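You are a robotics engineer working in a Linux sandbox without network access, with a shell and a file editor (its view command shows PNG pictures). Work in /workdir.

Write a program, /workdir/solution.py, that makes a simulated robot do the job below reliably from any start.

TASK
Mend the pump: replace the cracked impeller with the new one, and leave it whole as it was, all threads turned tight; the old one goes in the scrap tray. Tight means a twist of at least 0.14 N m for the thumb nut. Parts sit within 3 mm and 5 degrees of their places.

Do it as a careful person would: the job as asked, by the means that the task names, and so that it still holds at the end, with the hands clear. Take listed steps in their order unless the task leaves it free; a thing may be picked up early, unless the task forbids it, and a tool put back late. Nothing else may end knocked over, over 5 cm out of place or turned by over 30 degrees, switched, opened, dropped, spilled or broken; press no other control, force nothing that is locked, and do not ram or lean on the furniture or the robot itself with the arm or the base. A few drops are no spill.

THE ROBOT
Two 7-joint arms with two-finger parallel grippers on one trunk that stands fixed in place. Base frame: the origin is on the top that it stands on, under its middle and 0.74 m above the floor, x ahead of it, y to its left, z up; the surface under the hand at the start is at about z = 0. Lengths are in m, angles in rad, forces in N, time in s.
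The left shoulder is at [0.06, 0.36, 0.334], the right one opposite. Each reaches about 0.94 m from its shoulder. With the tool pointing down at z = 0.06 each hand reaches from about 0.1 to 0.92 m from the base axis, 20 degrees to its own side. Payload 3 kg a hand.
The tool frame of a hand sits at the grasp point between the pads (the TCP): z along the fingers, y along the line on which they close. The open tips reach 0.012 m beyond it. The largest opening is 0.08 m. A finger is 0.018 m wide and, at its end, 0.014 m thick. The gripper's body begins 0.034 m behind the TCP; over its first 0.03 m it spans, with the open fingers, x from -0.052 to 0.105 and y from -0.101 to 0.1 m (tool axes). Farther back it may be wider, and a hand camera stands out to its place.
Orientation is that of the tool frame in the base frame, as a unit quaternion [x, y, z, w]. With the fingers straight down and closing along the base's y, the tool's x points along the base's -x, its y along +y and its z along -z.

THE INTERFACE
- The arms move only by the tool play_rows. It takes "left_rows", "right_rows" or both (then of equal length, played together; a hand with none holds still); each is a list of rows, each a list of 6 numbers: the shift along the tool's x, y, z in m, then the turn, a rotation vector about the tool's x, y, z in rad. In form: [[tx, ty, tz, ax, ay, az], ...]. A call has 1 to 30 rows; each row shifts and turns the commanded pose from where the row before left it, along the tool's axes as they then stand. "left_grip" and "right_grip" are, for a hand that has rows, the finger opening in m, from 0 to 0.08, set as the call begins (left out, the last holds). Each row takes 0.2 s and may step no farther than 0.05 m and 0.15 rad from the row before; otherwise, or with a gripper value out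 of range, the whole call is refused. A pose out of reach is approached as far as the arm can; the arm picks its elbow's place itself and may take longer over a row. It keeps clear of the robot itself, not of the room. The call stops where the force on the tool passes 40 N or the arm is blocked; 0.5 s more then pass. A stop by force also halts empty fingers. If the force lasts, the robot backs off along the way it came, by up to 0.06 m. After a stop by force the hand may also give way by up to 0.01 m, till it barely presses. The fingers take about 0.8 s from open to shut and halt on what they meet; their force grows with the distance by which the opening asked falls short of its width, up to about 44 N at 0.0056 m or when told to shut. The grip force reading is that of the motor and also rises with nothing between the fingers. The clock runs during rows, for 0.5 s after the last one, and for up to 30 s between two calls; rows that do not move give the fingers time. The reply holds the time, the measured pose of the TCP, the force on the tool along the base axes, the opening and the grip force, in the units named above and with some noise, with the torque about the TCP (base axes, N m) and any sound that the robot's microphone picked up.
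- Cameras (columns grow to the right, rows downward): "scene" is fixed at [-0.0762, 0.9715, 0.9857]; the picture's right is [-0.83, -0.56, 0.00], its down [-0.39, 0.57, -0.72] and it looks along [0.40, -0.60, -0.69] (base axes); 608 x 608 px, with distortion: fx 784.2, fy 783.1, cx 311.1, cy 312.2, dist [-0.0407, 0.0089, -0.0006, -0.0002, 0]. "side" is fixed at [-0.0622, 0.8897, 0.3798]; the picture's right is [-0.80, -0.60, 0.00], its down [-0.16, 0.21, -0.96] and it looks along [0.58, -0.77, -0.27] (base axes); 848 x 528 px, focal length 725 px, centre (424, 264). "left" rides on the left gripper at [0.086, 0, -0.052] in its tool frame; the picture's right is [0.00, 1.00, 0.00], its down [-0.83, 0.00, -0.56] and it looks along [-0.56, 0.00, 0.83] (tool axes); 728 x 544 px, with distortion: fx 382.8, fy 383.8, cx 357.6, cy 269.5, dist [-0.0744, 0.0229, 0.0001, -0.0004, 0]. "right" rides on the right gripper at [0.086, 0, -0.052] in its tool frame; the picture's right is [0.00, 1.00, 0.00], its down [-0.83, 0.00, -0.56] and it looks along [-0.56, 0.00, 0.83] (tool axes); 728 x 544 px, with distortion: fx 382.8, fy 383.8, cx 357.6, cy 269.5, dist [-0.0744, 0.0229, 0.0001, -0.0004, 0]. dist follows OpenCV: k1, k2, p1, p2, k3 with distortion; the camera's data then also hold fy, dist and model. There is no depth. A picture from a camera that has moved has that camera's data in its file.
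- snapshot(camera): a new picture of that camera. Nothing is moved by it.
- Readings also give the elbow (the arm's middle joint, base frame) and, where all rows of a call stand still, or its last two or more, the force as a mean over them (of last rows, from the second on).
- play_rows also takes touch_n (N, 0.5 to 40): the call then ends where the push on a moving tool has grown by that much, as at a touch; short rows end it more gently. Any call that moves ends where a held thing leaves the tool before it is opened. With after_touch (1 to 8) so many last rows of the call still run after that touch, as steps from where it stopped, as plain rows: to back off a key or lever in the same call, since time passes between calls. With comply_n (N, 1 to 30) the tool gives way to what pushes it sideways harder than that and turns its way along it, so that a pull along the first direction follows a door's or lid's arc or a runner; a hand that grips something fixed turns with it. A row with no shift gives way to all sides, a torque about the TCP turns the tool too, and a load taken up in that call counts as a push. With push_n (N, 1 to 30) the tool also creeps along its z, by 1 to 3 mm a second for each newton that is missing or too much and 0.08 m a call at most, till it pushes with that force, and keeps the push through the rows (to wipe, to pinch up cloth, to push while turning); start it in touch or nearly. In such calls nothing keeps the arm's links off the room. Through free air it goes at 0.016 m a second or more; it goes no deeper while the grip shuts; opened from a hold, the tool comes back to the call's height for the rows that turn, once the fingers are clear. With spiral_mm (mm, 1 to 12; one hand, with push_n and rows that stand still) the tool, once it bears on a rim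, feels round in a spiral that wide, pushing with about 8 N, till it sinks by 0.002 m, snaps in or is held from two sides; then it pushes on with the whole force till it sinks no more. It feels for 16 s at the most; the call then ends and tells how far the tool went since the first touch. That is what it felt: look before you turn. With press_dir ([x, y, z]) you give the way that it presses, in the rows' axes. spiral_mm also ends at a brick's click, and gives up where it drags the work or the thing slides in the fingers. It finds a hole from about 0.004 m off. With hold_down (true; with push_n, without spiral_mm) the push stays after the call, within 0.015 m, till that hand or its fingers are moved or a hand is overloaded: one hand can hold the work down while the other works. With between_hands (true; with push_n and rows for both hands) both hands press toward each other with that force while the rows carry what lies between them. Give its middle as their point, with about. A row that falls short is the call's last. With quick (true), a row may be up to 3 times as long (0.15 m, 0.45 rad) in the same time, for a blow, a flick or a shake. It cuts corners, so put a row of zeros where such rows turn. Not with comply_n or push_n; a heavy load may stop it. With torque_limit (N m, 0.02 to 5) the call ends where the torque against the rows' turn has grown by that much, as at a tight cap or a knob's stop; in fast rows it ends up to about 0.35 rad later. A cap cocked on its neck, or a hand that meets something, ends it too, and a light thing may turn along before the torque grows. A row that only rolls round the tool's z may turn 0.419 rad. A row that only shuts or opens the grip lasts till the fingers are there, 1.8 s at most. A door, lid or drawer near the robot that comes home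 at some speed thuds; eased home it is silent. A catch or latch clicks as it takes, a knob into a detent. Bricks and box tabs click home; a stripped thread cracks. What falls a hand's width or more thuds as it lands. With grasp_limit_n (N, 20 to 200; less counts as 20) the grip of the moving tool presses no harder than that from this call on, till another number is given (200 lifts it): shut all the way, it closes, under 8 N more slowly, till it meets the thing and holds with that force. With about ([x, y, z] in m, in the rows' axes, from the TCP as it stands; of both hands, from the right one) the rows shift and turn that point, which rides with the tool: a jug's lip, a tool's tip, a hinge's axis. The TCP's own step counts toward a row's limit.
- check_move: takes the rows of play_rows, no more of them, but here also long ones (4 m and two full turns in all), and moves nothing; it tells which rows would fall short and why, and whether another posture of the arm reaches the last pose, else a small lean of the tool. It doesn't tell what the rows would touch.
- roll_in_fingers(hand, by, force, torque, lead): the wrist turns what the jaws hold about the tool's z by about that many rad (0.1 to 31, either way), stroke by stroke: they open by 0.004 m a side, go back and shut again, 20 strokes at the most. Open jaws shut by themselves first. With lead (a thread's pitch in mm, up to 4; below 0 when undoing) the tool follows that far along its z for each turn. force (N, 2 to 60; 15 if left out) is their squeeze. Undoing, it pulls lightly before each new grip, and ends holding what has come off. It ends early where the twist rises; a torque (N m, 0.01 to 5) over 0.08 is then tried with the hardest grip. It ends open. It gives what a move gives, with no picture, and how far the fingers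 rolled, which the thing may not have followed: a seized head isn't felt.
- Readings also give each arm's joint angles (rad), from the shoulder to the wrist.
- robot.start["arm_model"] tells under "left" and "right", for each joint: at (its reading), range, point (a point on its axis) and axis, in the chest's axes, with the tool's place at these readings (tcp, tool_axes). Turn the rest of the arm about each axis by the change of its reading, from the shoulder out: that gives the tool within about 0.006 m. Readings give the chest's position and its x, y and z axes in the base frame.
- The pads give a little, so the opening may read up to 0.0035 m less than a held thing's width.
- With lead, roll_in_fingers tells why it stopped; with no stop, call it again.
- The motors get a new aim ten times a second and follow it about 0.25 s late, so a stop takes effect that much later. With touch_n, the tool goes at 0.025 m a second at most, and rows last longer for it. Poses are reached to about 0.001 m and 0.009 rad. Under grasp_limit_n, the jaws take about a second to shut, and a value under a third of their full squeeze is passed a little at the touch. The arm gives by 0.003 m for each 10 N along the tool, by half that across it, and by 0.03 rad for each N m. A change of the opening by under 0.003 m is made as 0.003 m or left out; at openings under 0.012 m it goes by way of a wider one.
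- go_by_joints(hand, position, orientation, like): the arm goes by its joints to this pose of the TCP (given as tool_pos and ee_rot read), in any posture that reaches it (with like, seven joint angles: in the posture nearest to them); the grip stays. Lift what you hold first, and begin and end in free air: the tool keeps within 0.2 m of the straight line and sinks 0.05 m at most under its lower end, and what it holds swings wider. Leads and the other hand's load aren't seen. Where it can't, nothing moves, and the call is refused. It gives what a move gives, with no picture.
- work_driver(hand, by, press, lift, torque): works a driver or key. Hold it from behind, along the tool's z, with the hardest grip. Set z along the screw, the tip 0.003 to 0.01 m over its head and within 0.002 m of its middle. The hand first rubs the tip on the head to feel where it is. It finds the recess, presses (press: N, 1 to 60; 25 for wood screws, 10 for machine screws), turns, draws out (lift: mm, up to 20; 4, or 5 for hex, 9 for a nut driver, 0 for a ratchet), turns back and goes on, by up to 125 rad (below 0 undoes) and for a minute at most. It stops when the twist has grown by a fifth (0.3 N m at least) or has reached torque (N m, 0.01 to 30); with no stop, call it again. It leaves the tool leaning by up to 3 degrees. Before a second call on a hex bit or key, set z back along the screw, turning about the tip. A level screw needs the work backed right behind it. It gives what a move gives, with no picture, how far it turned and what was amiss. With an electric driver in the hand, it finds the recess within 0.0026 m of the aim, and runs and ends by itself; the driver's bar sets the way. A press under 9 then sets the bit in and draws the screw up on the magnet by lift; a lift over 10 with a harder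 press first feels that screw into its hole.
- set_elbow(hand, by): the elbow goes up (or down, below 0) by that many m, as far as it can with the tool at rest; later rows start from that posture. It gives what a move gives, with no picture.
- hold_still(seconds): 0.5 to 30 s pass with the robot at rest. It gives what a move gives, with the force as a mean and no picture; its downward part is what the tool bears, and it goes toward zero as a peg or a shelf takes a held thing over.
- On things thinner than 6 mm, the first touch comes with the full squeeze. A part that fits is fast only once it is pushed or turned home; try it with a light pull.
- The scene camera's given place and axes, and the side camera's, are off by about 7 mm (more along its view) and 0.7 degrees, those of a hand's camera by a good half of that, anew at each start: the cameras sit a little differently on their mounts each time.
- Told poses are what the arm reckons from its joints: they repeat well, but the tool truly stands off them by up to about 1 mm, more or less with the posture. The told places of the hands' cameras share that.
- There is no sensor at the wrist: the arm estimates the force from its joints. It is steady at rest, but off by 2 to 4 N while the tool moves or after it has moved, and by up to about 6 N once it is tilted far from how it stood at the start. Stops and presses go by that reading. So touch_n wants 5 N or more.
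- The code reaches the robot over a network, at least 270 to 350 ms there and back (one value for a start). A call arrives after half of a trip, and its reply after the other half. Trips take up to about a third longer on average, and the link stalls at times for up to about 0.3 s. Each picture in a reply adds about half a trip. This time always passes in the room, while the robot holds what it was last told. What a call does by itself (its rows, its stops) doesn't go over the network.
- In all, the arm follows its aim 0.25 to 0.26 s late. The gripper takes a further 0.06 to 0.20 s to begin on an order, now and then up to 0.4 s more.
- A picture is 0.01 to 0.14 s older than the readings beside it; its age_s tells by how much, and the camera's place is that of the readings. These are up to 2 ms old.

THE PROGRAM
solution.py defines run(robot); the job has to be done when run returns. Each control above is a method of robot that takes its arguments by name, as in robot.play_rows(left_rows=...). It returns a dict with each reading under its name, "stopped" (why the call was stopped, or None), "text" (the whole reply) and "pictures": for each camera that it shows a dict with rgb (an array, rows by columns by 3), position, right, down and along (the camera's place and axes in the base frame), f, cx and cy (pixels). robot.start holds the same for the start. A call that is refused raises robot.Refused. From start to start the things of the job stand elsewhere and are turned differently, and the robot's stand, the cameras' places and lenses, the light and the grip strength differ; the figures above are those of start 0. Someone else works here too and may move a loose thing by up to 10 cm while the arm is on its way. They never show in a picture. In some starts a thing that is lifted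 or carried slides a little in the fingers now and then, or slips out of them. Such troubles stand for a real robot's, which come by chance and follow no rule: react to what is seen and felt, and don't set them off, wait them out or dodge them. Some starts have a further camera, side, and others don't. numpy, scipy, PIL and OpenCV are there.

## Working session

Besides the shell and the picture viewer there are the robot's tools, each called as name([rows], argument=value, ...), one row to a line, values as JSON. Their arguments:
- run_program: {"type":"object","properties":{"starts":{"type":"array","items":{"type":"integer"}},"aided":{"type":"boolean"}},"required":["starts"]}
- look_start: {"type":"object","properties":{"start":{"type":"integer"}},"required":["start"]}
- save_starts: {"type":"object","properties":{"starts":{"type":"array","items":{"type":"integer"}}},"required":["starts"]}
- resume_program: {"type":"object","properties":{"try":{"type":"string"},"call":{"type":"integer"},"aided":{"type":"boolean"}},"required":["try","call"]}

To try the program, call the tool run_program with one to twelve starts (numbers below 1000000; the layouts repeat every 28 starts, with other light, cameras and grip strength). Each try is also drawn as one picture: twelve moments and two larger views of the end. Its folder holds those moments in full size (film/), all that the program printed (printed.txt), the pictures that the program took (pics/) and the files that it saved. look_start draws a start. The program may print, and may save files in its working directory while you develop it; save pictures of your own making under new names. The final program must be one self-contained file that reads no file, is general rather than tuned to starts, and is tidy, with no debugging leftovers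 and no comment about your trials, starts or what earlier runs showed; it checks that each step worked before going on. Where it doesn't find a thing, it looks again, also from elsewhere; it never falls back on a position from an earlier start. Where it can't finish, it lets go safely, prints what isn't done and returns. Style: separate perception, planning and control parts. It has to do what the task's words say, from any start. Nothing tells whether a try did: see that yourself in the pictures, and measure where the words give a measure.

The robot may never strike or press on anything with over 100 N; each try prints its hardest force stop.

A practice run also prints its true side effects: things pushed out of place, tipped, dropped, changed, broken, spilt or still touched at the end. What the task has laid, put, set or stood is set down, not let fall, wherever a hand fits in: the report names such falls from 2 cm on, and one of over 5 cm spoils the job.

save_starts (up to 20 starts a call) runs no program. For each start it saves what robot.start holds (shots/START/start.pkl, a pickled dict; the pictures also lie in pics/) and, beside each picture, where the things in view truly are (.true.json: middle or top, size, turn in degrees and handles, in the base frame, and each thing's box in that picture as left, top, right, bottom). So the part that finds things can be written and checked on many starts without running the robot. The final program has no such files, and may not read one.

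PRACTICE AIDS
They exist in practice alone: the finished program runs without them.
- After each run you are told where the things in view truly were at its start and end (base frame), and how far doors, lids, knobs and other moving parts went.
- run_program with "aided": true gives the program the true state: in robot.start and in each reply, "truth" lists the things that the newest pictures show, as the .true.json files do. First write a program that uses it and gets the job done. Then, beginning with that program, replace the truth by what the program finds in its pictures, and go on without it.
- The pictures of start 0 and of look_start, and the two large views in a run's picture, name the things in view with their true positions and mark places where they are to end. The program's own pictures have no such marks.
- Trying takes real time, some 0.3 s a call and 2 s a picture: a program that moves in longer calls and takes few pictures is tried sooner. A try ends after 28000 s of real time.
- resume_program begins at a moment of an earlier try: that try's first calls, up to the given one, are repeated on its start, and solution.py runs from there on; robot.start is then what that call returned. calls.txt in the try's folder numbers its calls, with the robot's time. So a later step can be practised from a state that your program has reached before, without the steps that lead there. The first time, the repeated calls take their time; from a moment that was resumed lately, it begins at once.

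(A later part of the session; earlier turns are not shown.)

```bash
cd /workdir && cat src/40_plan.py
```

```text
# ======================================================================================================================
# Planning
# ======================================================================================================================

HAND = np.vstack([*(lattice([x], np.linspace(-0.101, 0.101, 9), [z, -0.08]) for x, z in
                    ((-0.052, -0.045), (-0.035, -0.034), (-0.01, -0.034), (0.015, -0.034), (0.035, -0.034))),
                  *(lattice([x], [-0.025, 0, 0.025], [z, -0.075]) for x, z in
                    ((0.06, -0.034), (0.085, -0.04), (0.105, -0.054))),
                  cylinder(0.055, -0.12, -0.18, count=12), cylinder(0.055, -0.24, -0.29, count=12)])
CAMERA, SIGHT = np.array([0.086, 0.0, -0.052]), np.array([-np.sin(0.45), 0.0, np.cos(0.45)])
ARM_CLEARANCE = 0.075       # kept by the hand from the middle of the other arm's links
WRIST_CLEARANCE = 0.193     # kept by the wrist from the other arm's shoulder joint
RIGHT_WALL = -0.50          # the top of an upper arm that leans back meets the wall just beyond this y
ROBOT_COLUMNS = [(0, 0, 0.065, 0.115), (-0.02, 0, 0.035, 1.0),
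                 *((0.06, y, *size) for y in (-0.36, 0.36) for size in ((0.09, 0.07), (0.072, 0.3)))]
SWEEP = 0.85        # a hand on a nut can turn so far both ways before a finger meets the inlet
LEANS = (0.0, 0.15, 0.25, 0.35, 0.45, -0.25, -0.45, 0.7, -0.55, 0.85)       # at which the hand clears the table
TIPPED = 0.7        # a part that is tilted further lies on its side or head


class Pose(namedtuple("Pose", "p yaw lean")):
    """A pose of the tool: fingers down, turned by yaw, their tips leaning toward the camera's side by lean."""

    @property
    def frame(self):
        return Frame(self.p, rotation(UP * self.yaw) @ np.diag([-1.0, 1.0, -1.0]) @ rotation([0, self.lean, 0]))

    def at(self, z):
        return self._replace(p=at_height(self.p, z))

    def moved(self, shift):
        return self._replace(p=self.p + shift)

    def turned(self, angle):
        return self._replace(yaw=self.yaw + angle)

    def passes(self, other):
        """Whether a tool that comes straight down to this pose comes near the other one."""
        return (apart(self.p, other.p) < 0.04 and -0.07 < other.p[2] - self.p[2] < 0.15
                and abs(wrap(self.yaw - other.yaw, np.pi)) < 0.5 and abs(self.lean - other.lean) < 0.3)

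    def following(self, before, after):
        """The pose moved along with a thing that stood at before and stands at after."""
        return Pose(after.point(before.local(self.p)), self.yaw + wrap(after.yaw - before.yaw), self.lean)


def gripping(part, frame, yaw, lean):
    """The pose in which the pads meet a part: by its head if it stands, by its middle if it lies tipped."""
    if frame.tilt < TIPPED:
        head = frame.point(UP * part.grip)
        return Pose(head + UP * 0.004 * abs(np.sin(lean)) + level(yaw) * 0.009 * np.sin(lean), yaw, lean)
    pose = Pose(frame.point(UP * part.height / 2) + UP * 0.0025, yaw, lean)
    return pose.moved(pose.frame.axes @ [0.005 * lean, 0, -0.006])


def righting(hold):
    """The lean that sets a part upright which is held so, as seen from the tool; none if its axis points at a finger."""
    x, _, z = hold.axes[:, 2]
    return np.arctan2(x, -z) * np.hypot(x, z)


def placing(hold, foot, yaw):
    """The pose in which a part that is held so has its foot on that point, as nearly upright as may be."""
    pose = Pose(foot, yaw, np.clip(righting(hold), min(LEANS), max(LEANS)))
    return pose.moved(-pose.frame.axes @ hold.p)


def placed(hold):
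    """The frame in which a part that is held so is set down by a tool that isn't turned."""
    return placing(hold, np.zeros(3), 0.0).frame.carry(hold)


class ArmModel:
    """The kinematics of one arm, with its elbow kept upright."""

    def __init__(self, start, hand):
        model, chest = start["arm_model"][hand], np.array(start["chest position"])
        self.reading, self.limits = np.array(model["at"]), np.array(model["range"])
        self.points, self.axes = np.array(model["point"]) + chest, np.array(model["axis"])
        self.axes /= np.linalg.norm(self.axes, axis=1, keepdims=True)
        self.tool = Frame(np.array(model["tcp"]) + chest, np.array(model["tool_axes"]).T)
        self.shoulder, self.sense = self.points[0], np.sign(self.axes[0, 2])
        ahead, outward, z = (0.16, 0.33, 0.42) if hand == "left" else (0.39, 0.01, 0.66)
        self.rest = Pose(at_height(self.shoulder + [ahead, outward, 0], z), np.arctan2(outward, ahead), 0.0)

    def heading(self, point):
        return np.arctan2(point[1] - self.shoulder[1], point[0] - self.shoulder[0])

    def yaws(self, point, yaw, period):
        """The yaws a whole number of periods from this one that the wrist's range covers there."""
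        low, high = np.sort(self.heading(point) - self.sense * self.limits[6])
        return np.arange(low + (yaw - low) % period, high, period)

    def forward(self, joints):
        """The tool's frame, and a point on each joint's axis with that axis."""
        moved, points, axes = upright(np.zeros(3)), [], []
        for point, axis, angle in zip(self.points, self.axes, joints - self.reading):
            points.append(moved.point(point))
            axes.append(moved.axes @ axis)
            turn = rotation(axis * angle)
            moved = moved.carry(Frame(point - turn @ point, turn))
        return moved.carry(self.tool), np.array(points), np.array(axes)

    def solve(self, pose):
        """The joint angles for a pose, whatever their limits, or None."""
        heading, goal, free = self.heading(pose.p), pose.frame, [0, 1, 3, 4, 5, 6]
        joints = np.array([self.sense * heading, 0.2, 0, 2.3, 0, 0.7, self.sense * (heading - pose.yaw)])
        for _ in range(20):
            tool, points, axes = self.forward(joints)
            error = np.r_[goal.p - tool.p, 0.3 * rotation_vector(goal.axes @ tool.axes.T)]
            if np.linalg.norm(error) < 3e-4:
                return joints
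            slopes = np.vstack([np.cross(axes, tool.p - points).T, 0.3 * axes.T])[:, free]
            change = np.linalg.solve(slopes.T @ slopes + 1e-4 * np.eye(6), slopes.T @ error)
            joints[free] += change * min(1, 0.5 / np.abs(change).max())
        return None

    def admits(self, joints):
        """Whether this posture is off the joints' limits and unstretched."""
        margin = np.array([0.1, 0.1, 0.1, 0.025, 0.1, 0.1, 0.1])
        return joints[3] > 0.8 and (np.abs(joints - self.limits.mean(1)) < np.ptp(self.limits, axis=1) / 2 - margin).all()

    def skeleton(self, pose):
        """Rows of points along the shoulder joint, the arm's links, its hand and its camera in this pose."""
        tool, points, axes = self.forward(self.solve(pose))
        bones = [(self.shoulder - 0.06 * axes[1], self.shoulder + 0.06 * axes[1]), (self.shoulder, points[3]),
                 (points[3], points[5]), (points[5], tool.p), tool.point([[0, -0.07, -0.06], [0, 0.07, -0.06]]),
                 tool.point([[0, 0, -0.06], CAMERA])]
        return np.array([np.linspace(a, b, 8) for a, b in bones])


class Item:
    """One of the pump's parts: where it belongs on the pump, and where it is."""

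    def __init__(self, part, seat, fitted=True):
        self.part, self.seat, self.fitted = part, upright(seat), fitted
        self.place = None           # its frame while it lies loose
        self.doubtful = True        # whether it has to be looked for before it is taken
        self.parking = None         # the spot on the table that is kept for it
        self.slack = 0              # of a nut on its stud: how many strokes it stands off its seat

    @property
    def tipped(self):
        return self.place is not None and self.place.tilt > TIPPED

    @property
    def opening(self):
        return 2 * self.part.radius + 0.01 if self.tipped else self.part.opening


class Scene:
    """What stands on the table, as last seen."""

    def __init__(self):
        self.pump = self.leaflet = self.table = None
        self.trays, self.cloth = {}, np.zeros((0, 3))
        self.nuts = [Item(NUT, stud + UP * NUT_SEAT) for stud in STUDS]
        self.housing = Item(HOUSING, UP * HOUSING_SEAT)
        self.old, self.new = Item(OLD_IMPELLER, UP * IMPELLER_SEAT), Item(NEW_IMPELLER, UP * IMPELLER_SEAT, False)
        self.items = [self.housing, *self.nuts, self.old, self.new]

    def floor(self, point):
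        """The height of what a part would stand on there."""
        grounds = [(self.pump, PLATE_SIZE, PLATE_TOP), *((tray, TRAY_SIZE, TRAY_FLOOR) for tray in self.trays.values())]
        return next((z for frame, size, z in grounds if (np.abs(frame.local(point)[:2]) < size / 2).all()), 0.0)

    def bodies(self, but):
        """What could be mistaken for this item in a picture, as pieces and their frame."""
        face = lattice([0], [-LEAFLET_WIDTH / 2, LEAFLET_WIDTH / 2], [0.01, LEAFLET_HEIGHT])
        face[:, 0] = face[:, 2] / np.tan(LEAFLET_SLOPE)
        others = [(item.part.pieces, self.pump.carry(item.seat) if item.fitted else item.place)
                  for item in self.items if item is not but and (item.fitted or item.place)]
        pump = [cylinder(0.055, 0.04, STUD_TOP), cylinder(0.04, 0.02, 0.05, np.array([-0.03, 0, 0]))]
        return [(pump, self.pump), ([face], self.leaflet), *others]

    def columns(self, but):
        """Upright cylinders (x, y, radius, height) that cover the robot's feet and the things, but for one item."""
        rows = list(ROBOT_COLUMNS)
        if self.leaflet is None:
            return np.array(rows + [(0, 0, 2.0, LEAFLET_HEIGHT)])
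        pump = [((0, 0), 0.056, 0.098 if self.housing.fitted else STUD_TOP), ((-0.045, 0), 0.035, 0.05)]
        if self.housing.fitted:
            pump += [((0, 0), 0.017, 0.108), ((0.055, 0.018), 0.017, 0.081)]
        rows += [(*self.pump.point([*centre, 0])[:2], radius, height) for centre, radius, height in pump]
        span = np.linspace(-0.5, 0.5, 21)
        rim = np.vstack([lattice(span, [-0.5, 0.5], [0]), lattice([-0.5, 0.5], span, [0])]) * [*TRAY_SIZE, 0]
        rows += [(x, y, 0.005, TRAY_RIM) for tray in self.trays.values() for x, y, _ in tray.point(rim)]
        rows += [(x, y, 0.03, 0.13) for x, y, _ in self.cloth]
        rows += [(*item.place.p[:2], item.part.radius, item.place.p[2] + item.part.height)
                 for item in self.items if item.place is not None and item is not but]
        return np.array(rows)

    def gap(self, points, but=None):
        """How far these points stay from the things on the table and from the wall behind the leaflet."""
        columns = self.columns(but)
        gap = np.maximum(apart(points[:, None], columns) - columns[:, 2], points[:, 2:] - columns[:, 3]).min()
        if self.leaflet is None:
            return gap
        low = points[points[:, 2] < PLATE_TOP + 0.002]
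        gap = (np.abs(self.pump.local(low)[:, :2]) - PLATE_SIZE / 2).max(1).min(initial=gap)
        x, y, z = self.leaflet.local(points).T
        face = z * np.cos(LEAFLET_SLOPE) - x * np.sin(LEAFLET_SLOPE)
        to_wall = self.leaflet.p[0] + LEAFLET_DEPTH + 0.02 - points[:, 0].max()
        return min(gap, to_wall, np.max([face, np.abs(y) - LEAFLET_WIDTH / 2, z - LEAFLET_HEIGHT], 0).min())


class Planner:
    """Chooses poses and routes for one arm while the other one rests."""

    def __init__(self, model, other, scene):
        self.model, self.scene, self.other = model, scene, other.skeleton(other.rest)
        self.shunned = []           # poses that the arm has failed to get to

    def arm_gap(self, joints):
        """How far the upper arm stays from the wall, and the wrist from the other shoulder."""
        points = self.model.forward(joints)[1]
        return min(points[2, 1] - RIGHT_WALL, np.linalg.norm(points[5] - self.other[0], axis=1).min() - WRIST_CLEARANCE)

    def allows(self, pose):
        """Whether the arm can come straight down to this pose."""
        postures = (self.model.solve(pose.at(z)) for z in sorted({max(pose.p[2], z) for z in (0, 0.13, 0.22)}))
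        return (not any(pose.passes(other) for other in self.shunned)
                and all(each is not None and self.model.admits(each) and self.arm_gap(each) > 0.012 for each in postures))

    def to_arm(self, points):
        return np.linalg.norm(points[:, None] - self.other.reshape(-1, 3), axis=2).min() - ARM_CLEARANCE

    def gap(self, points, but=None):
        return min(self.scene.gap(points, but), self.to_arm(points))

    def room(self, pose, item):
        """The tool's clearance as it holds the item there. Within the pump only the hand counts, not the fingers."""
        within = apart(pose.p, self.scene.pump.p) < 0.056 and pose.p[2] > SHAFT_TOP
        points = HAND if within else np.vstack([HAND, *fingers(item.opening)])
        points = pose.frame.point(points)
        return self.gap(np.vstack([points, points + UP * max(0.16 - pose.p[2], 0)]), item)

    def usable(self, poses, item, margin=0.002, sweep=(0.0,)):
        """Those poses that are clear and within reach, also turned by the angles of sweep; the roomiest come first."""
        rooms = [min(self.room(pose.turned(angle), item) for angle in sweep) for pose in poses]
        merits = [min(room, 0.03) - 0.004 * abs(pose.yaw - self.model.heading(pose.p)) for pose, room in zip(poses, rooms)]
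        return (poses[i] for i in np.argsort(merits)[::-1]
                if rooms[i] > margin and all(self.allows(poses[i].turned(angle)) for angle in sweep))

    def any_yaw(self, point):
        return self.model.yaws(point, self.model.heading(point), np.pi / 8)

    def grips(self, item, frame, lean, margin=0.002):
        """Poses that take an item; for one that lies tipped, some of them close right across its axis."""
        across = np.arctan2(frame.axes[1, 2], frame.axes[0, 2])
        yaws = self.model.yaws(frame.p, across, np.pi / 8) if frame.tilt > TIPPED else self.any_yaw(frame.p)
        return self.usable([gripping(item.part, frame, yaw, lean) for yaw in yaws], item, margin)

    def setting(self, item, hold, foot, margin=0.002):
        """A pose in which the held item, or else the fingers, just meet the ground at that point, or None."""
        corners = np.vstack([*map(hold.point, item.part.pieces), *fingers(item.part.width)])
        lift = -placing(hold, UP * 0, 0.0).frame.point(corners)[:, 2].min()
        return next(self.usable([placing(hold, foot + UP * lift, yaw) for yaw in self.any_yaw(foot)], item, margin), None)

    def turning(self, nut):
        """The middle of a stroke on this nut's stud, with the fingers on either side of the inlet's direction, or None."""
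        seat = self.scene.pump.carry(nut.seat)
        yaws = self.model.yaws(seat.p, self.scene.pump.yaw + np.arctan2(nut.seat.p[1], nut.seat.p[0]), np.pi)
        poses = [gripping(NUT, seat, yaw, 0.0) for yaw in yaws]
        return next(self.usable(poses, nut, sweep=np.linspace(-SWEEP, SWEEP, 5)), None)

    def fitting(self, item, hold):
        """A pose in which the held item sits in its place on the pump, or None."""
        seat = self.scene.pump.carry(item.seat)
        if np.pi - hold.tilt > (0.2 if item.part is NEW_IMPELLER else 0.03):
            return None
        if item.part is NUT:
            return self.turning(item)
        if item.part is HOUSING:
            yaws = self.model.yaws(seat.p, seat.yaw - placed(hold).yaw, 2 * np.pi)
            return next(self.usable([placing(hold, seat.p, yaw) for yaw in yaws], item), None)
        return self.setting(item, hold, seat.p)

    def parking(self, item, hold=None):
        """A bare spot near the pump where the item, if it is held so, can be stood and taken from above, or None."""
        scene, radius = self.scene, item.part.radius
        points, bare = scene.table
        free = (bare > max(radius + 0.006, 0.035)) & (points[:, 0] > 0.1) & (apart(points, scene.pump.p) < 0.4)
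        for other in scene.items:
            for spot in (other.parking, other.place and other.place.p):
                if other is not item and spot is not None:
                    free &= apart(points, spot) > radius + other.part.radius + 0.03
        crowding = sum(np.maximum(0.11 + radius - apart(points, tray.p), 0) for tray in scene.trays.values())
        for index in np.flatnonzero(free)[np.argsort((apart(points, scene.pump.p) + 3 * crowding)[free])]:
            spot, heading = points[index], self.model.heading(points[index])
            above = gripping(item.part, upright(spot), heading, 0.0)
            if (all(self.allows(above.moved(shift * level(heading))) for shift in (-0.01, 0.01))
                    and next(self.grips(item, upright(spot), 0.0, 0.02), None)
                    and (hold is None or self.setting(item, hold, spot))):
                return spot
        return None

    def viewpoint(self, target, distance, turn=0.0, leans=(0.45, 0.25, 0.0)):
        """A pose from which the camera sees the target from about that distance, or None."""
        heading = self.model.heading(target)
        for farther in (0.0, 0.04, 0.08):
            for shift in (0.0, 0.03, -0.03, 0.06):
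                for lean in leans:
                    pose = Pose(target + shift * level(heading), heading + turn * self.model.sense, lean)
                    pose = pose.moved(-pose.frame.axes @ (CAMERA + SIGHT * (distance + farther + 0.17 * abs(lean))))
                    if self.gap(pose.frame.point(np.vstack([HAND, *fingers(0.08)]))) > 0.015 and self.allows(pose):
                        return pose
        return None

    def swing_gap(self, start, goal, swept):
        """The least clearance of these tool points, and of the arm, as the joints swing from start to goal."""
        ends = [self.model.solve(pose) for pose in (start, goal)]
        if any(joints is None for joints in ends):
            return -np.inf
        line, gaps = np.linspace(start.p, goal.p, 25), []
        for joints in np.linspace(*ends, 25):
            tool = self.model.forward(joints)[0]
            body = tool.point(swept)
            gaps += [self.gap(body), body[:, 2].min(), self.arm_gap(joints),
                     0.18 - np.linalg.norm(line - tool.p, axis=1).min(), tool.p[2] - line[:, 2].min() + 0.045]
        return min(gaps)

    def swing(self, start, goal, swept):
        """Start and goal, both raised as little as lets the joints swing clear from one to the other, or None."""
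        best, widest, lowest = None, 0.0, min(start.p[2], goal.p[2])
        for height in np.arange(lowest, max(lowest + 0.01, 0.44), 0.015):
            ends = [pose.at(max(pose.p[2], height)) for pose in (start, goal)]
            if min(self.to_arm(end.frame.point(swept)) for end in ends) < -0.005:
                break
            gap = self.swing_gap(*ends, swept)
            if gap > widest + 0.002:
                best, widest = ends, gap
            if widest > 0.015:
                break
        return best

    def route(self, start, goal, swept, splits=2):
        """The swings that lead from start to above goal, or None. Where one won't do, the way is halved."""
        swing = self.swing(start, goal, swept)
        if swing or not splits:
            return swing and [swing]
        halfway = Pose(*((a + b) / 2 for a, b in zip(start, goal)))
        outward, z = level(self.model.heading(halfway.p)), max(halfway.p[2], 0.2)
        for reach in np.arange(np.clip(apart(halfway.p, self.model.shoulder), 0.42, 0.6), 0.33, -0.04):
            via = halfway._replace(p=at_height(self.model.shoulder + reach * outward, z))
            if self.gap(via.at(0.4).frame.point(swept)) > 0.02:
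                break
        first = self.route(start, via, swept, splits - 1)
        second = first and self.route(first[-1][1], goal, swept, splits - 1)
        return second and first + second


def choose_grip(planners, item, frame, suits):
    """The planner and the pose that take the item with the least lean so that suits(planner, hold) is met; failing that,
    those that let it be set down most nearly upright."""
    planners = sorted(planners, key=lambda planner: abs(apart(planner.model.shoulder, frame.p) - 0.45))
    makeshifts = []
    for lean in LEANS:
        for planner in planners:
            for pose in islice(planner.grips(item, frame, lean), None if item.part is HOUSING or item.tipped else 1):
                if suits(planner, pose.frame.relative(frame)):
                    return planner, pose
                makeshifts.append((planner, pose))
    return min(makeshifts, key=lambda grip: round(placed(grip[1].frame.relative(frame)).tilt, 1), default=None)
```

```bash
cd /workdir && cat src/50_arm.py
```

```text
# ======================================================================================================================
# Control
# ======================================================================================================================

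class Setback(Exception):
    """Something didn't work out that may on another try."""


def needed(value, lack):
    if value is None:
        raise Setback(lack)
    return value


class Arm:
    """Moves one arm and reads its senses."""

    def __init__(self, robot, hand, planner):
        self.robot, self.hand, self.planner = robot, hand, planner
        self.mount, self.gains = np.zeros(6), None          # of its camera
        self.item = self.hold = None                        # what it carries, and that thing's frame seen from the tool
        self.report = ""                                    # the text of the last reply
        self.read(robot.start)
        self.adopt_pose()

    def read(self, reply):
        self.tool = Frame(np.array(reply[self.hand + "_tool_pos"], float),
                          Rotation.from_quat(reply[self.hand + "_ee_rot"]).as_matrix())
        self.joints, self.opening = reply[self.hand + "_joint angles"], reply[self.hand + "_opening"]

    def adopt_pose(self):
        """Take the measured pose for the commanded one, as the robot does after a stop."""
        model, axes = self.planner.model, self.tool.axes
        yaw = model.heading(self.tool.p) - model.sense * self.joints[6]
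        yaw += wrap(np.arctan2(-axes[0, 1], axes[1, 1]) - yaw)
        self.command, self.aim = self.tool, Pose(self.tool.p, yaw, np.arctan2(axes[2, 0], -axes[2, 2]))

    def shun(self, pose, reason, turns=(0,)):
        """Have the planner avoid this pose, turned by these angles, for now. Returns the setback to raise."""
        self.planner.shunned += [pose.turned(angle) for angle in turns]
        return Setback(reason)

    def order(self, control, goal, **arguments):
        """Give one order that ends at goal. Returns whether it ended early, at the touch or twist that it waited for."""
        try:
            reply = control(**arguments)
        except self.robot.Refused as refusal:
            raise self.shun(goal, f"a move was refused: {refusal}", np.arange(4) * np.pi / 4) from None
        self.read(reply)
        self.report, feeling = reply["text"], "spiral_mm" in arguments
        stop = reply["stopped"] or ("out of reach" if "out of reach" in self.report else "")
        if feeling or stop and "row's line" not in self.report:
            self.adopt_pose()
        else:
            self.aim = goal.at(self.tool.p[2]) if stop else goal
            self.command = self.aim.frame
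        if self.item and self.opening < self.item.part.width / 2:
            self.item.place = upright(at_height(self.tool.carry(self.hold).p, 0))
            lost, self.item = self.item, None
            raise Setback(f"the {lost.part.name} slipped out of the fingers")
        if stop and "asked" not in stop and not feeling:
            raise self.shun(goal, stop) if "blocked" in stop or "reach" in stop else Setback(stop)
        return bool(stop)

    def play(self, poses, grip=None, **options):
        """Pass through these poses, a row for each."""
        frames = [self.command] + [pose.frame for pose in poses]
        steps = [a.relative(b) for a, b in zip(frames, frames[1:])]
        options[self.hand + "_rows"] = [np.r_[step.p, rotation_vector(step.axes)].round(7).tolist() for step in steps]
        if grip is not None:
            options[self.hand + "_grip"] = grip
        return self.order(self.robot.play_rows, poses[-1], **options)

    def slide(self, *goals, step=0.02, **options):
        """Go in straight lines through poses near by."""
        poses = []
        for a, b in zip((self.aim, *goals), goals):
            count = int(np.clip(np.linalg.norm(b.p - a.p) / step + 1, np.hypot(b.yaw - a.yaw, b.lean - a.lean) / 0.1 + 1, 28))
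            poses += [Pose(*(x + (y - x) * (i + 1) / count for x, y in zip(a, b))) for i in range(count)]
        return self.play(poses, **options)

    def rise(self, by, step=0.01):
        self.slide(self.aim.moved(UP * by), step=step)

    def lower(self, z, force=6.0, step=0.003):
        """Go straight down to that height or till something pushes back. Returns whether it did."""
        return self.slide(self.aim.at(z), step=step, touch_n=force)

    def come_down(self, z):
        """Go straight down to that height, where nothing should be in the way."""
        if self.lower(z, 8.0, 0.01) and self.tool.p[2] > z + 0.002:
            self.rise(0.004)
            if self.lower(z, 8.0, 0.01) and self.tool.p[2] > z + 0.002:
                raise self.shun(self.aim, "something is in the hand's way")

    def grip(self, opening):
        self.play([self.aim], opening)

    def stroke(self, goal, grip, step=0.4, **options):
        """Set the fingers at the goal's place, then roll to its yaw. Returns whether the twist asked for ended it."""
        start, count = goal._replace(yaw=self.aim.yaw), int(abs(goal.yaw - self.aim.yaw) / step) + 1
        yaws = np.linspace(start.yaw, goal.yaw, count + 1)
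        return self.play([start] + [goal._replace(yaw=yaw) for yaw in yaws], grip, **options)

    def travel(self, goal):
        """Go to any pose: up as far as needed, across by the joints, and down."""
        load = [self.hold.point(piece) for piece in self.item.part.pieces] if self.item else []
        route = self.planner.route(self.aim, goal, np.vstack([HAND, *fingers(self.opening), *load]))
        if route is None:
            raise self.shun(goal, "there is no free way for the hand")
        for start, end in route:
            if self.aim.p[2] < start.p[2] - 0.001:
                self.slide(start)
            self.order(self.robot.go_by_joints, end, hand=self.hand, position=end.p.tolist(),
                       orientation=Rotation.from_matrix(end.frame.axes).as_quat().tolist(),
                       like=self.planner.model.solve(end).tolist())
        if goal.p[2] < self.aim.p[2] - 0.001:
            self.come_down(goal.p[2])

    def look(self):
        picture = self.robot.snapshot(camera=self.hand)["pictures"][self.hand]
        if self.gains is None:
            self.gains = colour_gains(picture)
        return View(picture, self.tool, self.opening, self.mount, self.gains)

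    def clasp(self, item):
        """Shut the fingers, and check that they have met the item."""
        self.grip(0.0)
        width = item.part.width
        if not (width / 2 < self.opening < item.opening if item.tipped else abs(self.opening - width) < 0.003):
            raise Setback(f"the fingers didn't meet the {item.part.name}")

    def take(self, item, frame):
        """Count the item, which stood at frame when the fingers shut, as carried from now on."""
        self.item, self.hold = item, self.tool.relative(frame)
        item.fitted, item.place, item.doubtful = False, None, True

    def let_go(self, part):
        """Open the fingers and draw the hand off the part."""
        self.grip(max(part.opening, self.opening + 0.01))
        self.rise(0.035)

    def release(self):
        """Leave the carried item where it is."""
        item, self.item = self.item, None
        item.place = self.tool.carry(self.hold)
        self.let_go(item.part)

    def bear_on(self, rim, depth):
        """Lower the carried part past the pose in which it would stand on a rim, till it bears on something.
        Returns whether it has sunk in by depth."""
        self.slide(rim.at(self.aim.p[2]))
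        if self.lower(rim.p[2] + 0.003):
            raise Setback(f"the {self.item.part.name} has shifted in the fingers")
        self.lower(rim.p[2] - depth - 0.003, step=0.002)
        return self.tool.p[2] < rim.p[2] - depth

    def feel_round(self):
        """Press the carried part on the rim that bears it, and feel round for the way in."""
        start = self.tool.p
        self.play([self.aim] * 2, push_n=8, spiral_mm=3, press_dir=(-UP @ self.command.axes).tolist())
        if apart(self.tool.p, start) > 0.005:
            raise Setback(f"the {self.item.part.name} has slid off its place")

    def holds_fast(self):
        """Whether the gripped thing withstands a light pull. If it does, the hand gives way again."""
        start, before = self.aim, self.tool.p[2]
        self.rise(0.004, step=0.002)
        if self.tool.p[2] - before > 0.002:
            return False
        self.slide(start, step=0.002)
        return True
```

```bash
cd /workdir && cat src/60_job.py
```

```text
class Job:
    """The steps of the repair. Each one checks its result, and raises a Setback if that isn't right."""

    STROKES = round((THREAD_TOP - NUT_SEAT) / PITCH * np.pi / SWEEP)        # from a nut's seat to the thread's end

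    def __init__(self, robot):
        self.scene = Scene()
        left, right = ArmModel(robot.start, "left"), ArmModel(robot.start, "right")
        self.arms = [Arm(robot, "left", Planner(left, right, self.scene)),
                     Arm(robot, "right", Planner(right, left, self.scene))]

    # ---- the arms' turns ----

    def rest(self, arm):
        if np.linalg.norm(arm.aim.p - arm.planner.model.rest.p) > 0.01:
            arm.travel(arm.planner.model.rest)

    def engage(self, arm):
        """Give the table to this arm."""
        self.rest(next(other for other in self.arms if other is not arm))
        return arm

    def main_arm(self):
        """The arm farther from the pump, which has room to work on it from straight above."""
        return self.engage(max(self.arms, key=lambda arm: apart(arm.planner.model.shoulder, self.scene.pump.p)))

    # ---- looking ----

    def overview(self, shift):
        """A picture from each hand, high above the table."""
        for arm in sorted(self.arms, key=lambda arm: -arm.planner.model.sense * arm.aim.p[1]):
            arm.travel(Pose(np.array([0.37, -0.2 * arm.planner.model.sense + shift, 0.33]), 0.0, 0.55))
        return [arm.look() for arm in self.arms]

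    def survey(self):
        """Find the pump, the trays and what must be kept clear of."""
        scene, views, middle = self.scene, [], np.array([0.3, 0.0, 0.0])
        for shift in (0.0, 0.08, -0.08):
            views += self.overview(shift)
            pump = search_pump(views, middle, 0.3)
            leaflet = pump and search_leaflet(views, pump)
            trays = {colour: search_tray(views, colour, middle, 0.55) for colour in ("blue", "red")}
            if leaflet and all(trays.values()):
                scene.pump, scene.leaflet, scene.trays = pump, leaflet, trays
                scene.cloth, scene.table = search_cloth(views, pump), bare_table(views, pump.p)
                scene.new.place = upright(at_height(trays["blue"].p, TRAY_FLOOR))
                return
        raise Setback("the pump, its leaflet and both trays aren't all to be seen")

    def calibrate(self):
        """Learn how each camera sits on its hand, from views all round the pump."""
        for arm in sorted(self.arms, key=lambda arm: apart(arm.planner.model.shoulder, self.scene.pump.p)):
            self.engage(arm)
            views = [self.view_pump(arm)]
            for turn in (-0.8, 0.9, 2.5):
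                pose = arm.planner.viewpoint(at_height(self.scene.pump.p, 0.1), 0.105, turn, (0.0, 0.25, -0.25, 0.45))
                if pose:
                    arm.travel(pose)
                    views.append(arm.look())
            (pump, support), mount = calibrate(views, self.scene.pump, 0.01)
            if support < 0.6:
                raise Setback("the views of the pump don't agree")
            self.scene.pump, arm.mount = pump, mount

    def views_around(self, arm, point, distance):
        """Views of a point from above, then from higher up and of what lies around it."""
        around = [(0.12 * level(angle), 0.2) for angle in np.arange(4) * np.pi / 2]
        for shift, each in [(0, distance), (0, 0.25), *around]:
            pose = arm.planner.viewpoint(point + shift, each)
            if pose:
                arm.travel(pose)
                yield arm.look()

    def view_pump(self, arm):
        """Look for the pump where it last stood and round about. Returns the view that shows it."""
        for view in self.views_around(arm, at_height(self.scene.pump.p, 0.1), 0.12):
            pump = search_pump([view], self.scene.pump.p, 0.15)
            if pump:
                self.scene.pump = refine_pump(view, pump, self.scene.housing.fitted) or pump
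                return view
        raise Setback("the pump isn't to be seen")

    def note_trays(self, view):
        for colour, tray in self.scene.trays.items():
            if apart(tray.p, view.camera.p) < 0.2:
                self.scene.trays[colour] = search_tray([view], colour, tray.p, 0.13) or tray

    def spot(self, view, item, near, within):
        """The place of a loose item in this view, or None."""
        for pieces, frame in self.scene.bodies(item):
            view.hide(pieces, frame)
        return find_part(view, item.part, near, within, self.scene.floor)

    def sight(self, view, item, near):
        """Note the place of a loose item if this view shows it close to that point. Returns whether it does."""
        place = self.spot(view, item, near, 0.03)
        item.place, item.doubtful = place or item.place, place is None
        return place is not None

    def locate(self, item):
        """If it is in doubt where a loose item is, look where it last lay and round about, with one hand's camera
        and then the other's. One that was lost over its stud or shaft may have fallen back onto it."""
        if item.fitted or not item.doubtful:
            return
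        near = item.place.p
        if apart(near, self.scene.pump.point(item.seat.p)) < 0.03:
            view, perch = self.view_pump(self.main_arm()), self.scene.pump.carry(item.seat)
            if shows_part(view, item.part, upright(at_height(perch.p, THREAD_TOP)) if item.part is NUT else perch):
                item.fitted, item.place, item.slack = True, None, self.STROKES
                return
        for arm in sorted(self.arms, key=lambda arm: abs(apart(arm.planner.model.shoulder, near) - 0.4)):
            for view in self.views_around(self.engage(arm), at_height(near, 0), 0.16):
                self.note_trays(view)
                for _ in range(3):
                    glimpse = self.spot(view, item, near, 0.25)
                    if glimpse is None:
                        break
                    closer = next(self.views_around(arm, at_height(glimpse.p, 0), 0.12), view)
                    if self.sight(closer, item, glimpse.p):
                        return
                    view.hide(item.part.pieces, glimpse)
        raise Setback(f"the {item.part.name} isn't to be seen anywhere near")

    def hover(self, arm, pose, height):
        """Go above a pose at the pump and look. Returns the pose as it should be for the pump seen, and the view."""
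        before = self.scene.pump
        arm.travel(pose.at(height))
        view = arm.look()
        pump = refine_pump(view, before, self.scene.housing.fitted)
        if pump is None or apart(pump.p, before.p) > 0.006:
            self.view_pump(arm)
            raise Setback("the pump has been moved")
        self.scene.pump = pump
        return pose.following(before, pump), view

    # ---- taking up and setting down ----

    def grip_for(self, item, frame, suits):
        """The arm, engaged, and the pose that take the item from that frame."""
        planner, pose = needed(choose_grip([arm.planner for arm in self.arms], item, frame, suits),
                               f"no hand can get at the {item.part.name}")
        return self.engage(next(arm for arm in self.arms if arm.planner is planner)), pose

    def pick_up(self, item, suits):
        """Take a loose item, looking at it from just above first. Returns the arm that carries it."""
        item.doubtful, before = True, item.place
        arm, pose = self.grip_for(item, before, suits)
        arm.grip(item.opening)
        arm.travel(pose.moved(UP * 0.04))
        seen = self.sight(arm.look(), item, before.p)
        shift = item.place.point(UP * item.part.height / 2) - before.point(UP * item.part.height / 2)
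        if not seen or np.linalg.norm(shift) > 0.008 or item.place.axes[:, 2] @ before.axes[:, 2] < np.cos(0.25):
            raise Setback(f"the {item.part.name} has been moved")
        pose, item.doubtful = gripping(item.part, item.place, pose.yaw, pose.lean), True
        arm.slide(pose.at(arm.aim.p[2]))
        arm.come_down(pose.p[2])
        arm.clasp(item)
        arm.take(item, item.place)
        arm.rise(0.03)
        return arm

    def lift_off(self, item, suits):
        """Draw the housing or the impeller straight up from its seat. Returns the arm that carries it."""
        arm, pose = self.grip_for(item, self.scene.pump.carry(item.seat), suits)
        arm.grip(item.part.opening)
        pose, _ = self.hover(arm, pose, 0.14)
        arm.slide(pose.at(arm.aim.p[2]))
        arm.come_down(pose.p[2])
        arm.clasp(item)
        arm.take(item, self.scene.pump.carry(item.seat))
        arm.rise(0.014, step=0.001)
        arm.rise(0.034, step=0.003)
        return arm

    def unscrew(self, nut):
        """Turn a nut till it lifts off its stud. Returns the arm that carries it."""
        arm, middle = self.come_to_nut(nut)
        for _ in range(self.STROKES + 12):
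            self.turn_nut(arm, nut, middle, 1)
            if nut.slack > self.STROKES and not arm.holds_fast():
                arm.take(nut, upright(arm.tool.p - UP * NUT.grip))
                arm.rise(0.012)
                return arm
        raise Setback("the nut doesn't come off")

    def fetch(self, item, suits):
        """Take an item from wherever it is. Returns the arm that carries it."""
        self.locate(item)
        if not item.fitted:
            return self.pick_up(item, suits)
        return self.unscrew(item) if item.part is NUT else self.lift_off(item, suits)

    def set_down(self, arm, foot, ground):
        """Stand the carried item on that spot if the hand gets there and sees that ground. Returns whether it did."""
        item = arm.item
        pose = arm.planner.setting(item, arm.hold, foot)
        if pose is None:
            return False
        arm.travel(pose.moved(UP * 0.04))
        view = arm.look()
        view.hide(item.part.pieces, arm.tool.carry(arm.hold))
        if not shows_ground(view, ground, foot, item.part.radius + 0.01):
            return False
        if abs(righting(arm.hold)) > TIPPED + 0.05:
            arm.come_down(pose.p[2] + 0.002)
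        elif not arm.lower(pose.p[2] - 0.012):
            raise Setback(f"nothing bears the {item.part.name}")
        arm.release()
        self.sight(arm.look(), item, foot)
        return True

    def park(self, arm):
        """Stand the carried item on a free spot of the table."""
        item = arm.item
        for _ in range(4):
            if item.parking is None:
                item.parking = needed(arm.planner.parking(item, arm.hold), f"there is no room for the {item.part.name}")
            if self.set_down(arm, item.parking, "wood"):
                return
            points, bare = self.scene.table
            self.scene.table, item.parking = (points, np.minimum(bare, apart(points, item.parking))), None
        raise Setback(f"no spot is free for the {item.part.name}")

    def bring(self, item):
        """Carry an item to just above its seat; if it can't be fitted as it was taken, set it down as nearly upright as
        may be and take it anew. Returns the arm, and the pose in which the item would sit there."""
        def fitting(planner, hold):
            return planner.fitting(item, hold)

        for _ in range(6):
            arm = self.fetch(item, fitting)
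            pose = fitting(arm.planner, arm.hold)
            if pose:
                break
            self.park(arm)
        else:
            raise Setback(f"no grip on the {item.part.name} lets it be fitted")
        pose, view = self.hover(arm, pose, max(STUD_TOP + 0.017 + item.part.grip, 0.135))
        seat = self.scene.pump.carry(item.seat)
        if item.part is HOUSING:
            arm.hold = refine_held(view, HOUSING, arm.hold)
            pose = pose.turned(wrap(seat.yaw - pose.frame.carry(arm.hold).yaw))
        return arm, pose if item.part is NUT else placing(arm.hold, seat.p, pose.yaw)

    def insert(self, item, top):
        """Start the housing down its studs or the impeller down its shaft, which end at that height.
        Returns the arm that holds it, and the pose in which it would be seated."""
        arm, seated = self.bring(item)
        rim = seated.moved(UP * (top - item.seat.p[2]))
        for _ in range(3):
            if not arm.bear_on(rim, 0.005):
                arm.feel_round()
            if arm.tool.p[2] < rim.p[2] - 0.0045:
                return arm, seated
            arm.slide(arm.aim.at(rim.p[2] + 0.006), step=0.002)
        raise Setback(f"the {item.part.name} doesn't go into its place")

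    def leave_seated(self, arm):
        """Let go of the item in its seat, and see that it stays there."""
        item = arm.item
        arm.release()
        if not shows_part(arm.look(), item.part, self.scene.pump.carry(item.seat)):
            raise Setback(f"the {item.part.name} doesn't sit in its place")
        item.fitted, item.place = True, None

    # ---- the steps ----

    def reserve_parking(self):
        for item in (self.scene.housing, *self.scene.nuts):
            item.parking = self.main_arm().planner.parking(item)

    def come_to_nut(self, nut):
        """Set the fingers round a nut on its stud. Returns the arm, and the middle of a stroke on the seated nut."""
        arm = self.main_arm()
        arm.grip(NUT.opening)
        middle, _ = self.hover(arm, needed(arm.planner.turning(nut), "the hand has no room to turn a nut"), 0.135)
        arm.slide(middle.at(arm.aim.p[2]))
        arm.come_down(middle.p[2] + self.lift(nut))
        arm.clasp(nut)
        return arm, middle

    def lift(self, nut):
        """How high a nut on its stud stands over its seat."""
        return np.clip(nut.slack, 0, self.STROKES) * PITCH * SWEEP / np.pi

    def turn_nut(self, arm, nut, middle, way):
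        """Give a nut one stroke: outward for a way of 1, inward for -1."""
        pose = middle.moved(UP * self.lift(nut))
        arm.stroke(pose.turned(-way * SWEEP), NUT.opening)
        arm.stroke(pose.turned(way * SWEEP), 0.0)
        if abs(arm.opening - NUT.width) > 0.003:
            raise Setback("the fingers have lost the nut")
        nut.slack += way

    def remove_nut(self, nut):
        self.locate(nut)
        if nut.fitted:
            self.park(self.unscrew(nut))

    def remove_housing(self):
        housing = self.scene.housing
        self.locate(housing)
        if housing.fitted:
            self.park(self.lift_off(housing, lambda planner, hold: planner.setting(housing, hold, housing.parking)))
        elif apart(housing.place.p, self.scene.pump.p) < 0.11:
            self.park(self.pick_up(housing, lambda planner, hold: True))

    def scrap_impeller(self):
        """Stand the cracked impeller in the scrap tray. If it has fallen in where no hand gets at it, it stays there."""
        def suits(planner, hold):
            return planner.setting(old, hold, middle())

        def middle():
            return at_height(self.scene.trays["red"].p, TRAY_FLOOR)

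        def scrapped():
            self.locate(old)
            return not old.fitted and (np.abs(self.scene.trays["red"].local(old.place.p)[:2]) < TRAY_SIZE / 2).all()

        old = self.scene.old
        if scrapped() and choose_grip([arm.planner for arm in self.arms], old, old.place, suits) is None:
            return
        arm = self.fetch(old, suits)
        if not self.set_down(arm, middle(), "red"):
            tray = next(filter(None, (search_tray([view], "red", middle(), 0.15)
                                      for view in self.views_around(arm, middle(), 0.2))), None)
            self.scene.trays["red"] = needed(tray, "the scrap tray isn't to be seen")
            if not self.set_down(arm, middle(), "red"):
                raise Setback("the scrap tray has been moved")
        if not scrapped():
            raise Setback("the cracked impeller doesn't lie in the scrap tray")

    def fit_impeller(self):
        arm, seated = self.insert(self.scene.new, SHAFT_TOP)
        for force in (20.0, 30.0, 30.0):
            arm.lower(seated.p[2] - 0.015, force, 0.001)
            if "snap" in arm.report:
                return self.leave_seated(arm)
        if arm.tool.p[2] > seated.p[2] + 0.0005:
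            raise Setback("the new impeller doesn't go home on the shaft")
        self.leave_seated(arm)

    def fit_housing(self):
        arm, seated = self.insert(self.scene.housing, STUD_TOP)
        arm.lower(seated.p[2] - 0.008, 12.0, 0.002)
        if arm.tool.p[2] > seated.p[2] + 0.002:
            raise Setback("the housing doesn't go down onto the pump")
        self.leave_seated(arm)

    def start_nut(self, nut):
        """Set a nut on its stud and catch the thread. Returns the arm, and the middle of a stroke at the seat."""
        arm, middle = self.bring(nut)
        rim = middle.turned(SWEEP).moved(UP * (STUD_TOP - NUT_SEAT))
        for count in range(4):
            arm.stroke(rim.at(max(arm.aim.p[2], rim.p[2] + 0.008)), None)
            if not arm.bear_on(rim, 0.002) and count:
                arm.feel_round()
            arm.stroke(arm.aim.moved(UP * -0.0013).turned(-2 * SWEEP), None)
            if arm.holds_fast():
                nut.fitted, nut.slack, arm.item = True, self.STROKES - 1, None
                return arm, middle._replace(p=at_height(arm.tool.p, middle.p[2]))
        raise Setback("the nut doesn't catch its thread")

    def fit_nut(self, nut):
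        """Run a nut down to its seat."""
        arm, middle = self.come_to_nut(nut) if nut.slack < self.STROKES else self.start_nut(nut)
        while nut.slack > 0:
            self.turn_nut(arm, nut, middle, -1)
        arm.let_go(NUT)

    def tighten_nut(self, nut):
        """Turn a nut till the fingers slip on it, and try that it withstands a twist well above the one asked for."""
        arm, middle = self.come_to_nut(nut)
        for _ in range(8):
            self.turn_nut(arm, nut, middle, -1)
            if nut.slack <= -3:
                arm.stroke(middle, NUT.opening)
                if arm.stroke(middle.turned(-0.4), 0.0, 0.02, torque_limit=2 * TIGHT):
                    return arm.let_go(NUT)
        raise Setback("the nut doesn't draw tight")

    def check_pump(self):
        view = self.view_pump(self.main_arm())
        for item in (self.scene.housing, *self.scene.nuts):
            if not shows_part(view, item.part, self.scene.pump.carry(item.seat)):
                raise Setback(f"the {item.part.name} isn't to be seen in its place")

    def clear_hands(self):
        for arm in self.arms:
            self.rest(arm)

    def recover(self):
        """Put down whatever is carried, open the fingers and draw the hands up."""
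        for arm in self.arms:
            if arm.item:
                arm.slide(arm.aim.at(max(arm.aim.p[2], min(arm.aim.p[2] + 0.045, 0.16))), step=0.004)
                self.park(arm)
            elif arm.aim.p[2] < 0.13:
                arm.grip(min(arm.opening + 0.012, 0.08))
                arm.rise(0.035)

    def let_go(self):
        """Lower whatever is still carried onto what lies under it, and leave it there."""
        for arm in self.arms:
            if arm.item:
                arm.lower(0.0, step=0.01)
                arm.release()

    def steps(self):
        nuts = list(enumerate(self.scene.nuts, 1))
        return [("find the pump and the trays", self.survey),
                ("measure the pump", self.calibrate),
                ("choose where to lay the parts", self.reserve_parking),
                *((f"take off thumb nut {number}", partial(self.remove_nut, nut)) for number, nut in nuts),
                ("take off the housing", self.remove_housing),
                ("put the cracked impeller in the scrap tray", self.scrap_impeller),
                ("fit the new impeller", self.fit_impeller),
                ("put the housing back", self.fit_housing),
                *((f"screw on thumb nut {number}", partial(self.fit_nut, nut)) for number, nut in nuts),
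                *((f"tighten thumb nut {number}", partial(self.tighten_nut, nut)) for number, nut in nuts),
                ("check the pump", self.check_pump),
                ("draw the hands clear", self.clear_hands)]

    def attempt(self, name, step, tries):
        """Run a step till it works. Returns whether it did."""
        for count in range(tries):
            if count % 5 == 0:
                for arm in self.arms:
                    arm.planner.shunned.clear()
            try:
                if count:
                    self.recover()
                step()
                return True
            except Setback as setback:
                print(f"{name}: {setback}")
        return False


def run(robot):
    job = Job(robot)
    steps = job.steps()
    for index, (name, step) in enumerate(steps):
        if not job.attempt(name, step, 10):
            job.attempt("put the parts down", job.recover, 3)
            job.attempt("let go", job.let_go, 1)
            job.attempt("draw the hands clear", job.clear_hands, 2)
            print("Not done: " + "; ".join(name for name, _ in steps[index:]))
            return
    print("The pump is mended.")
```

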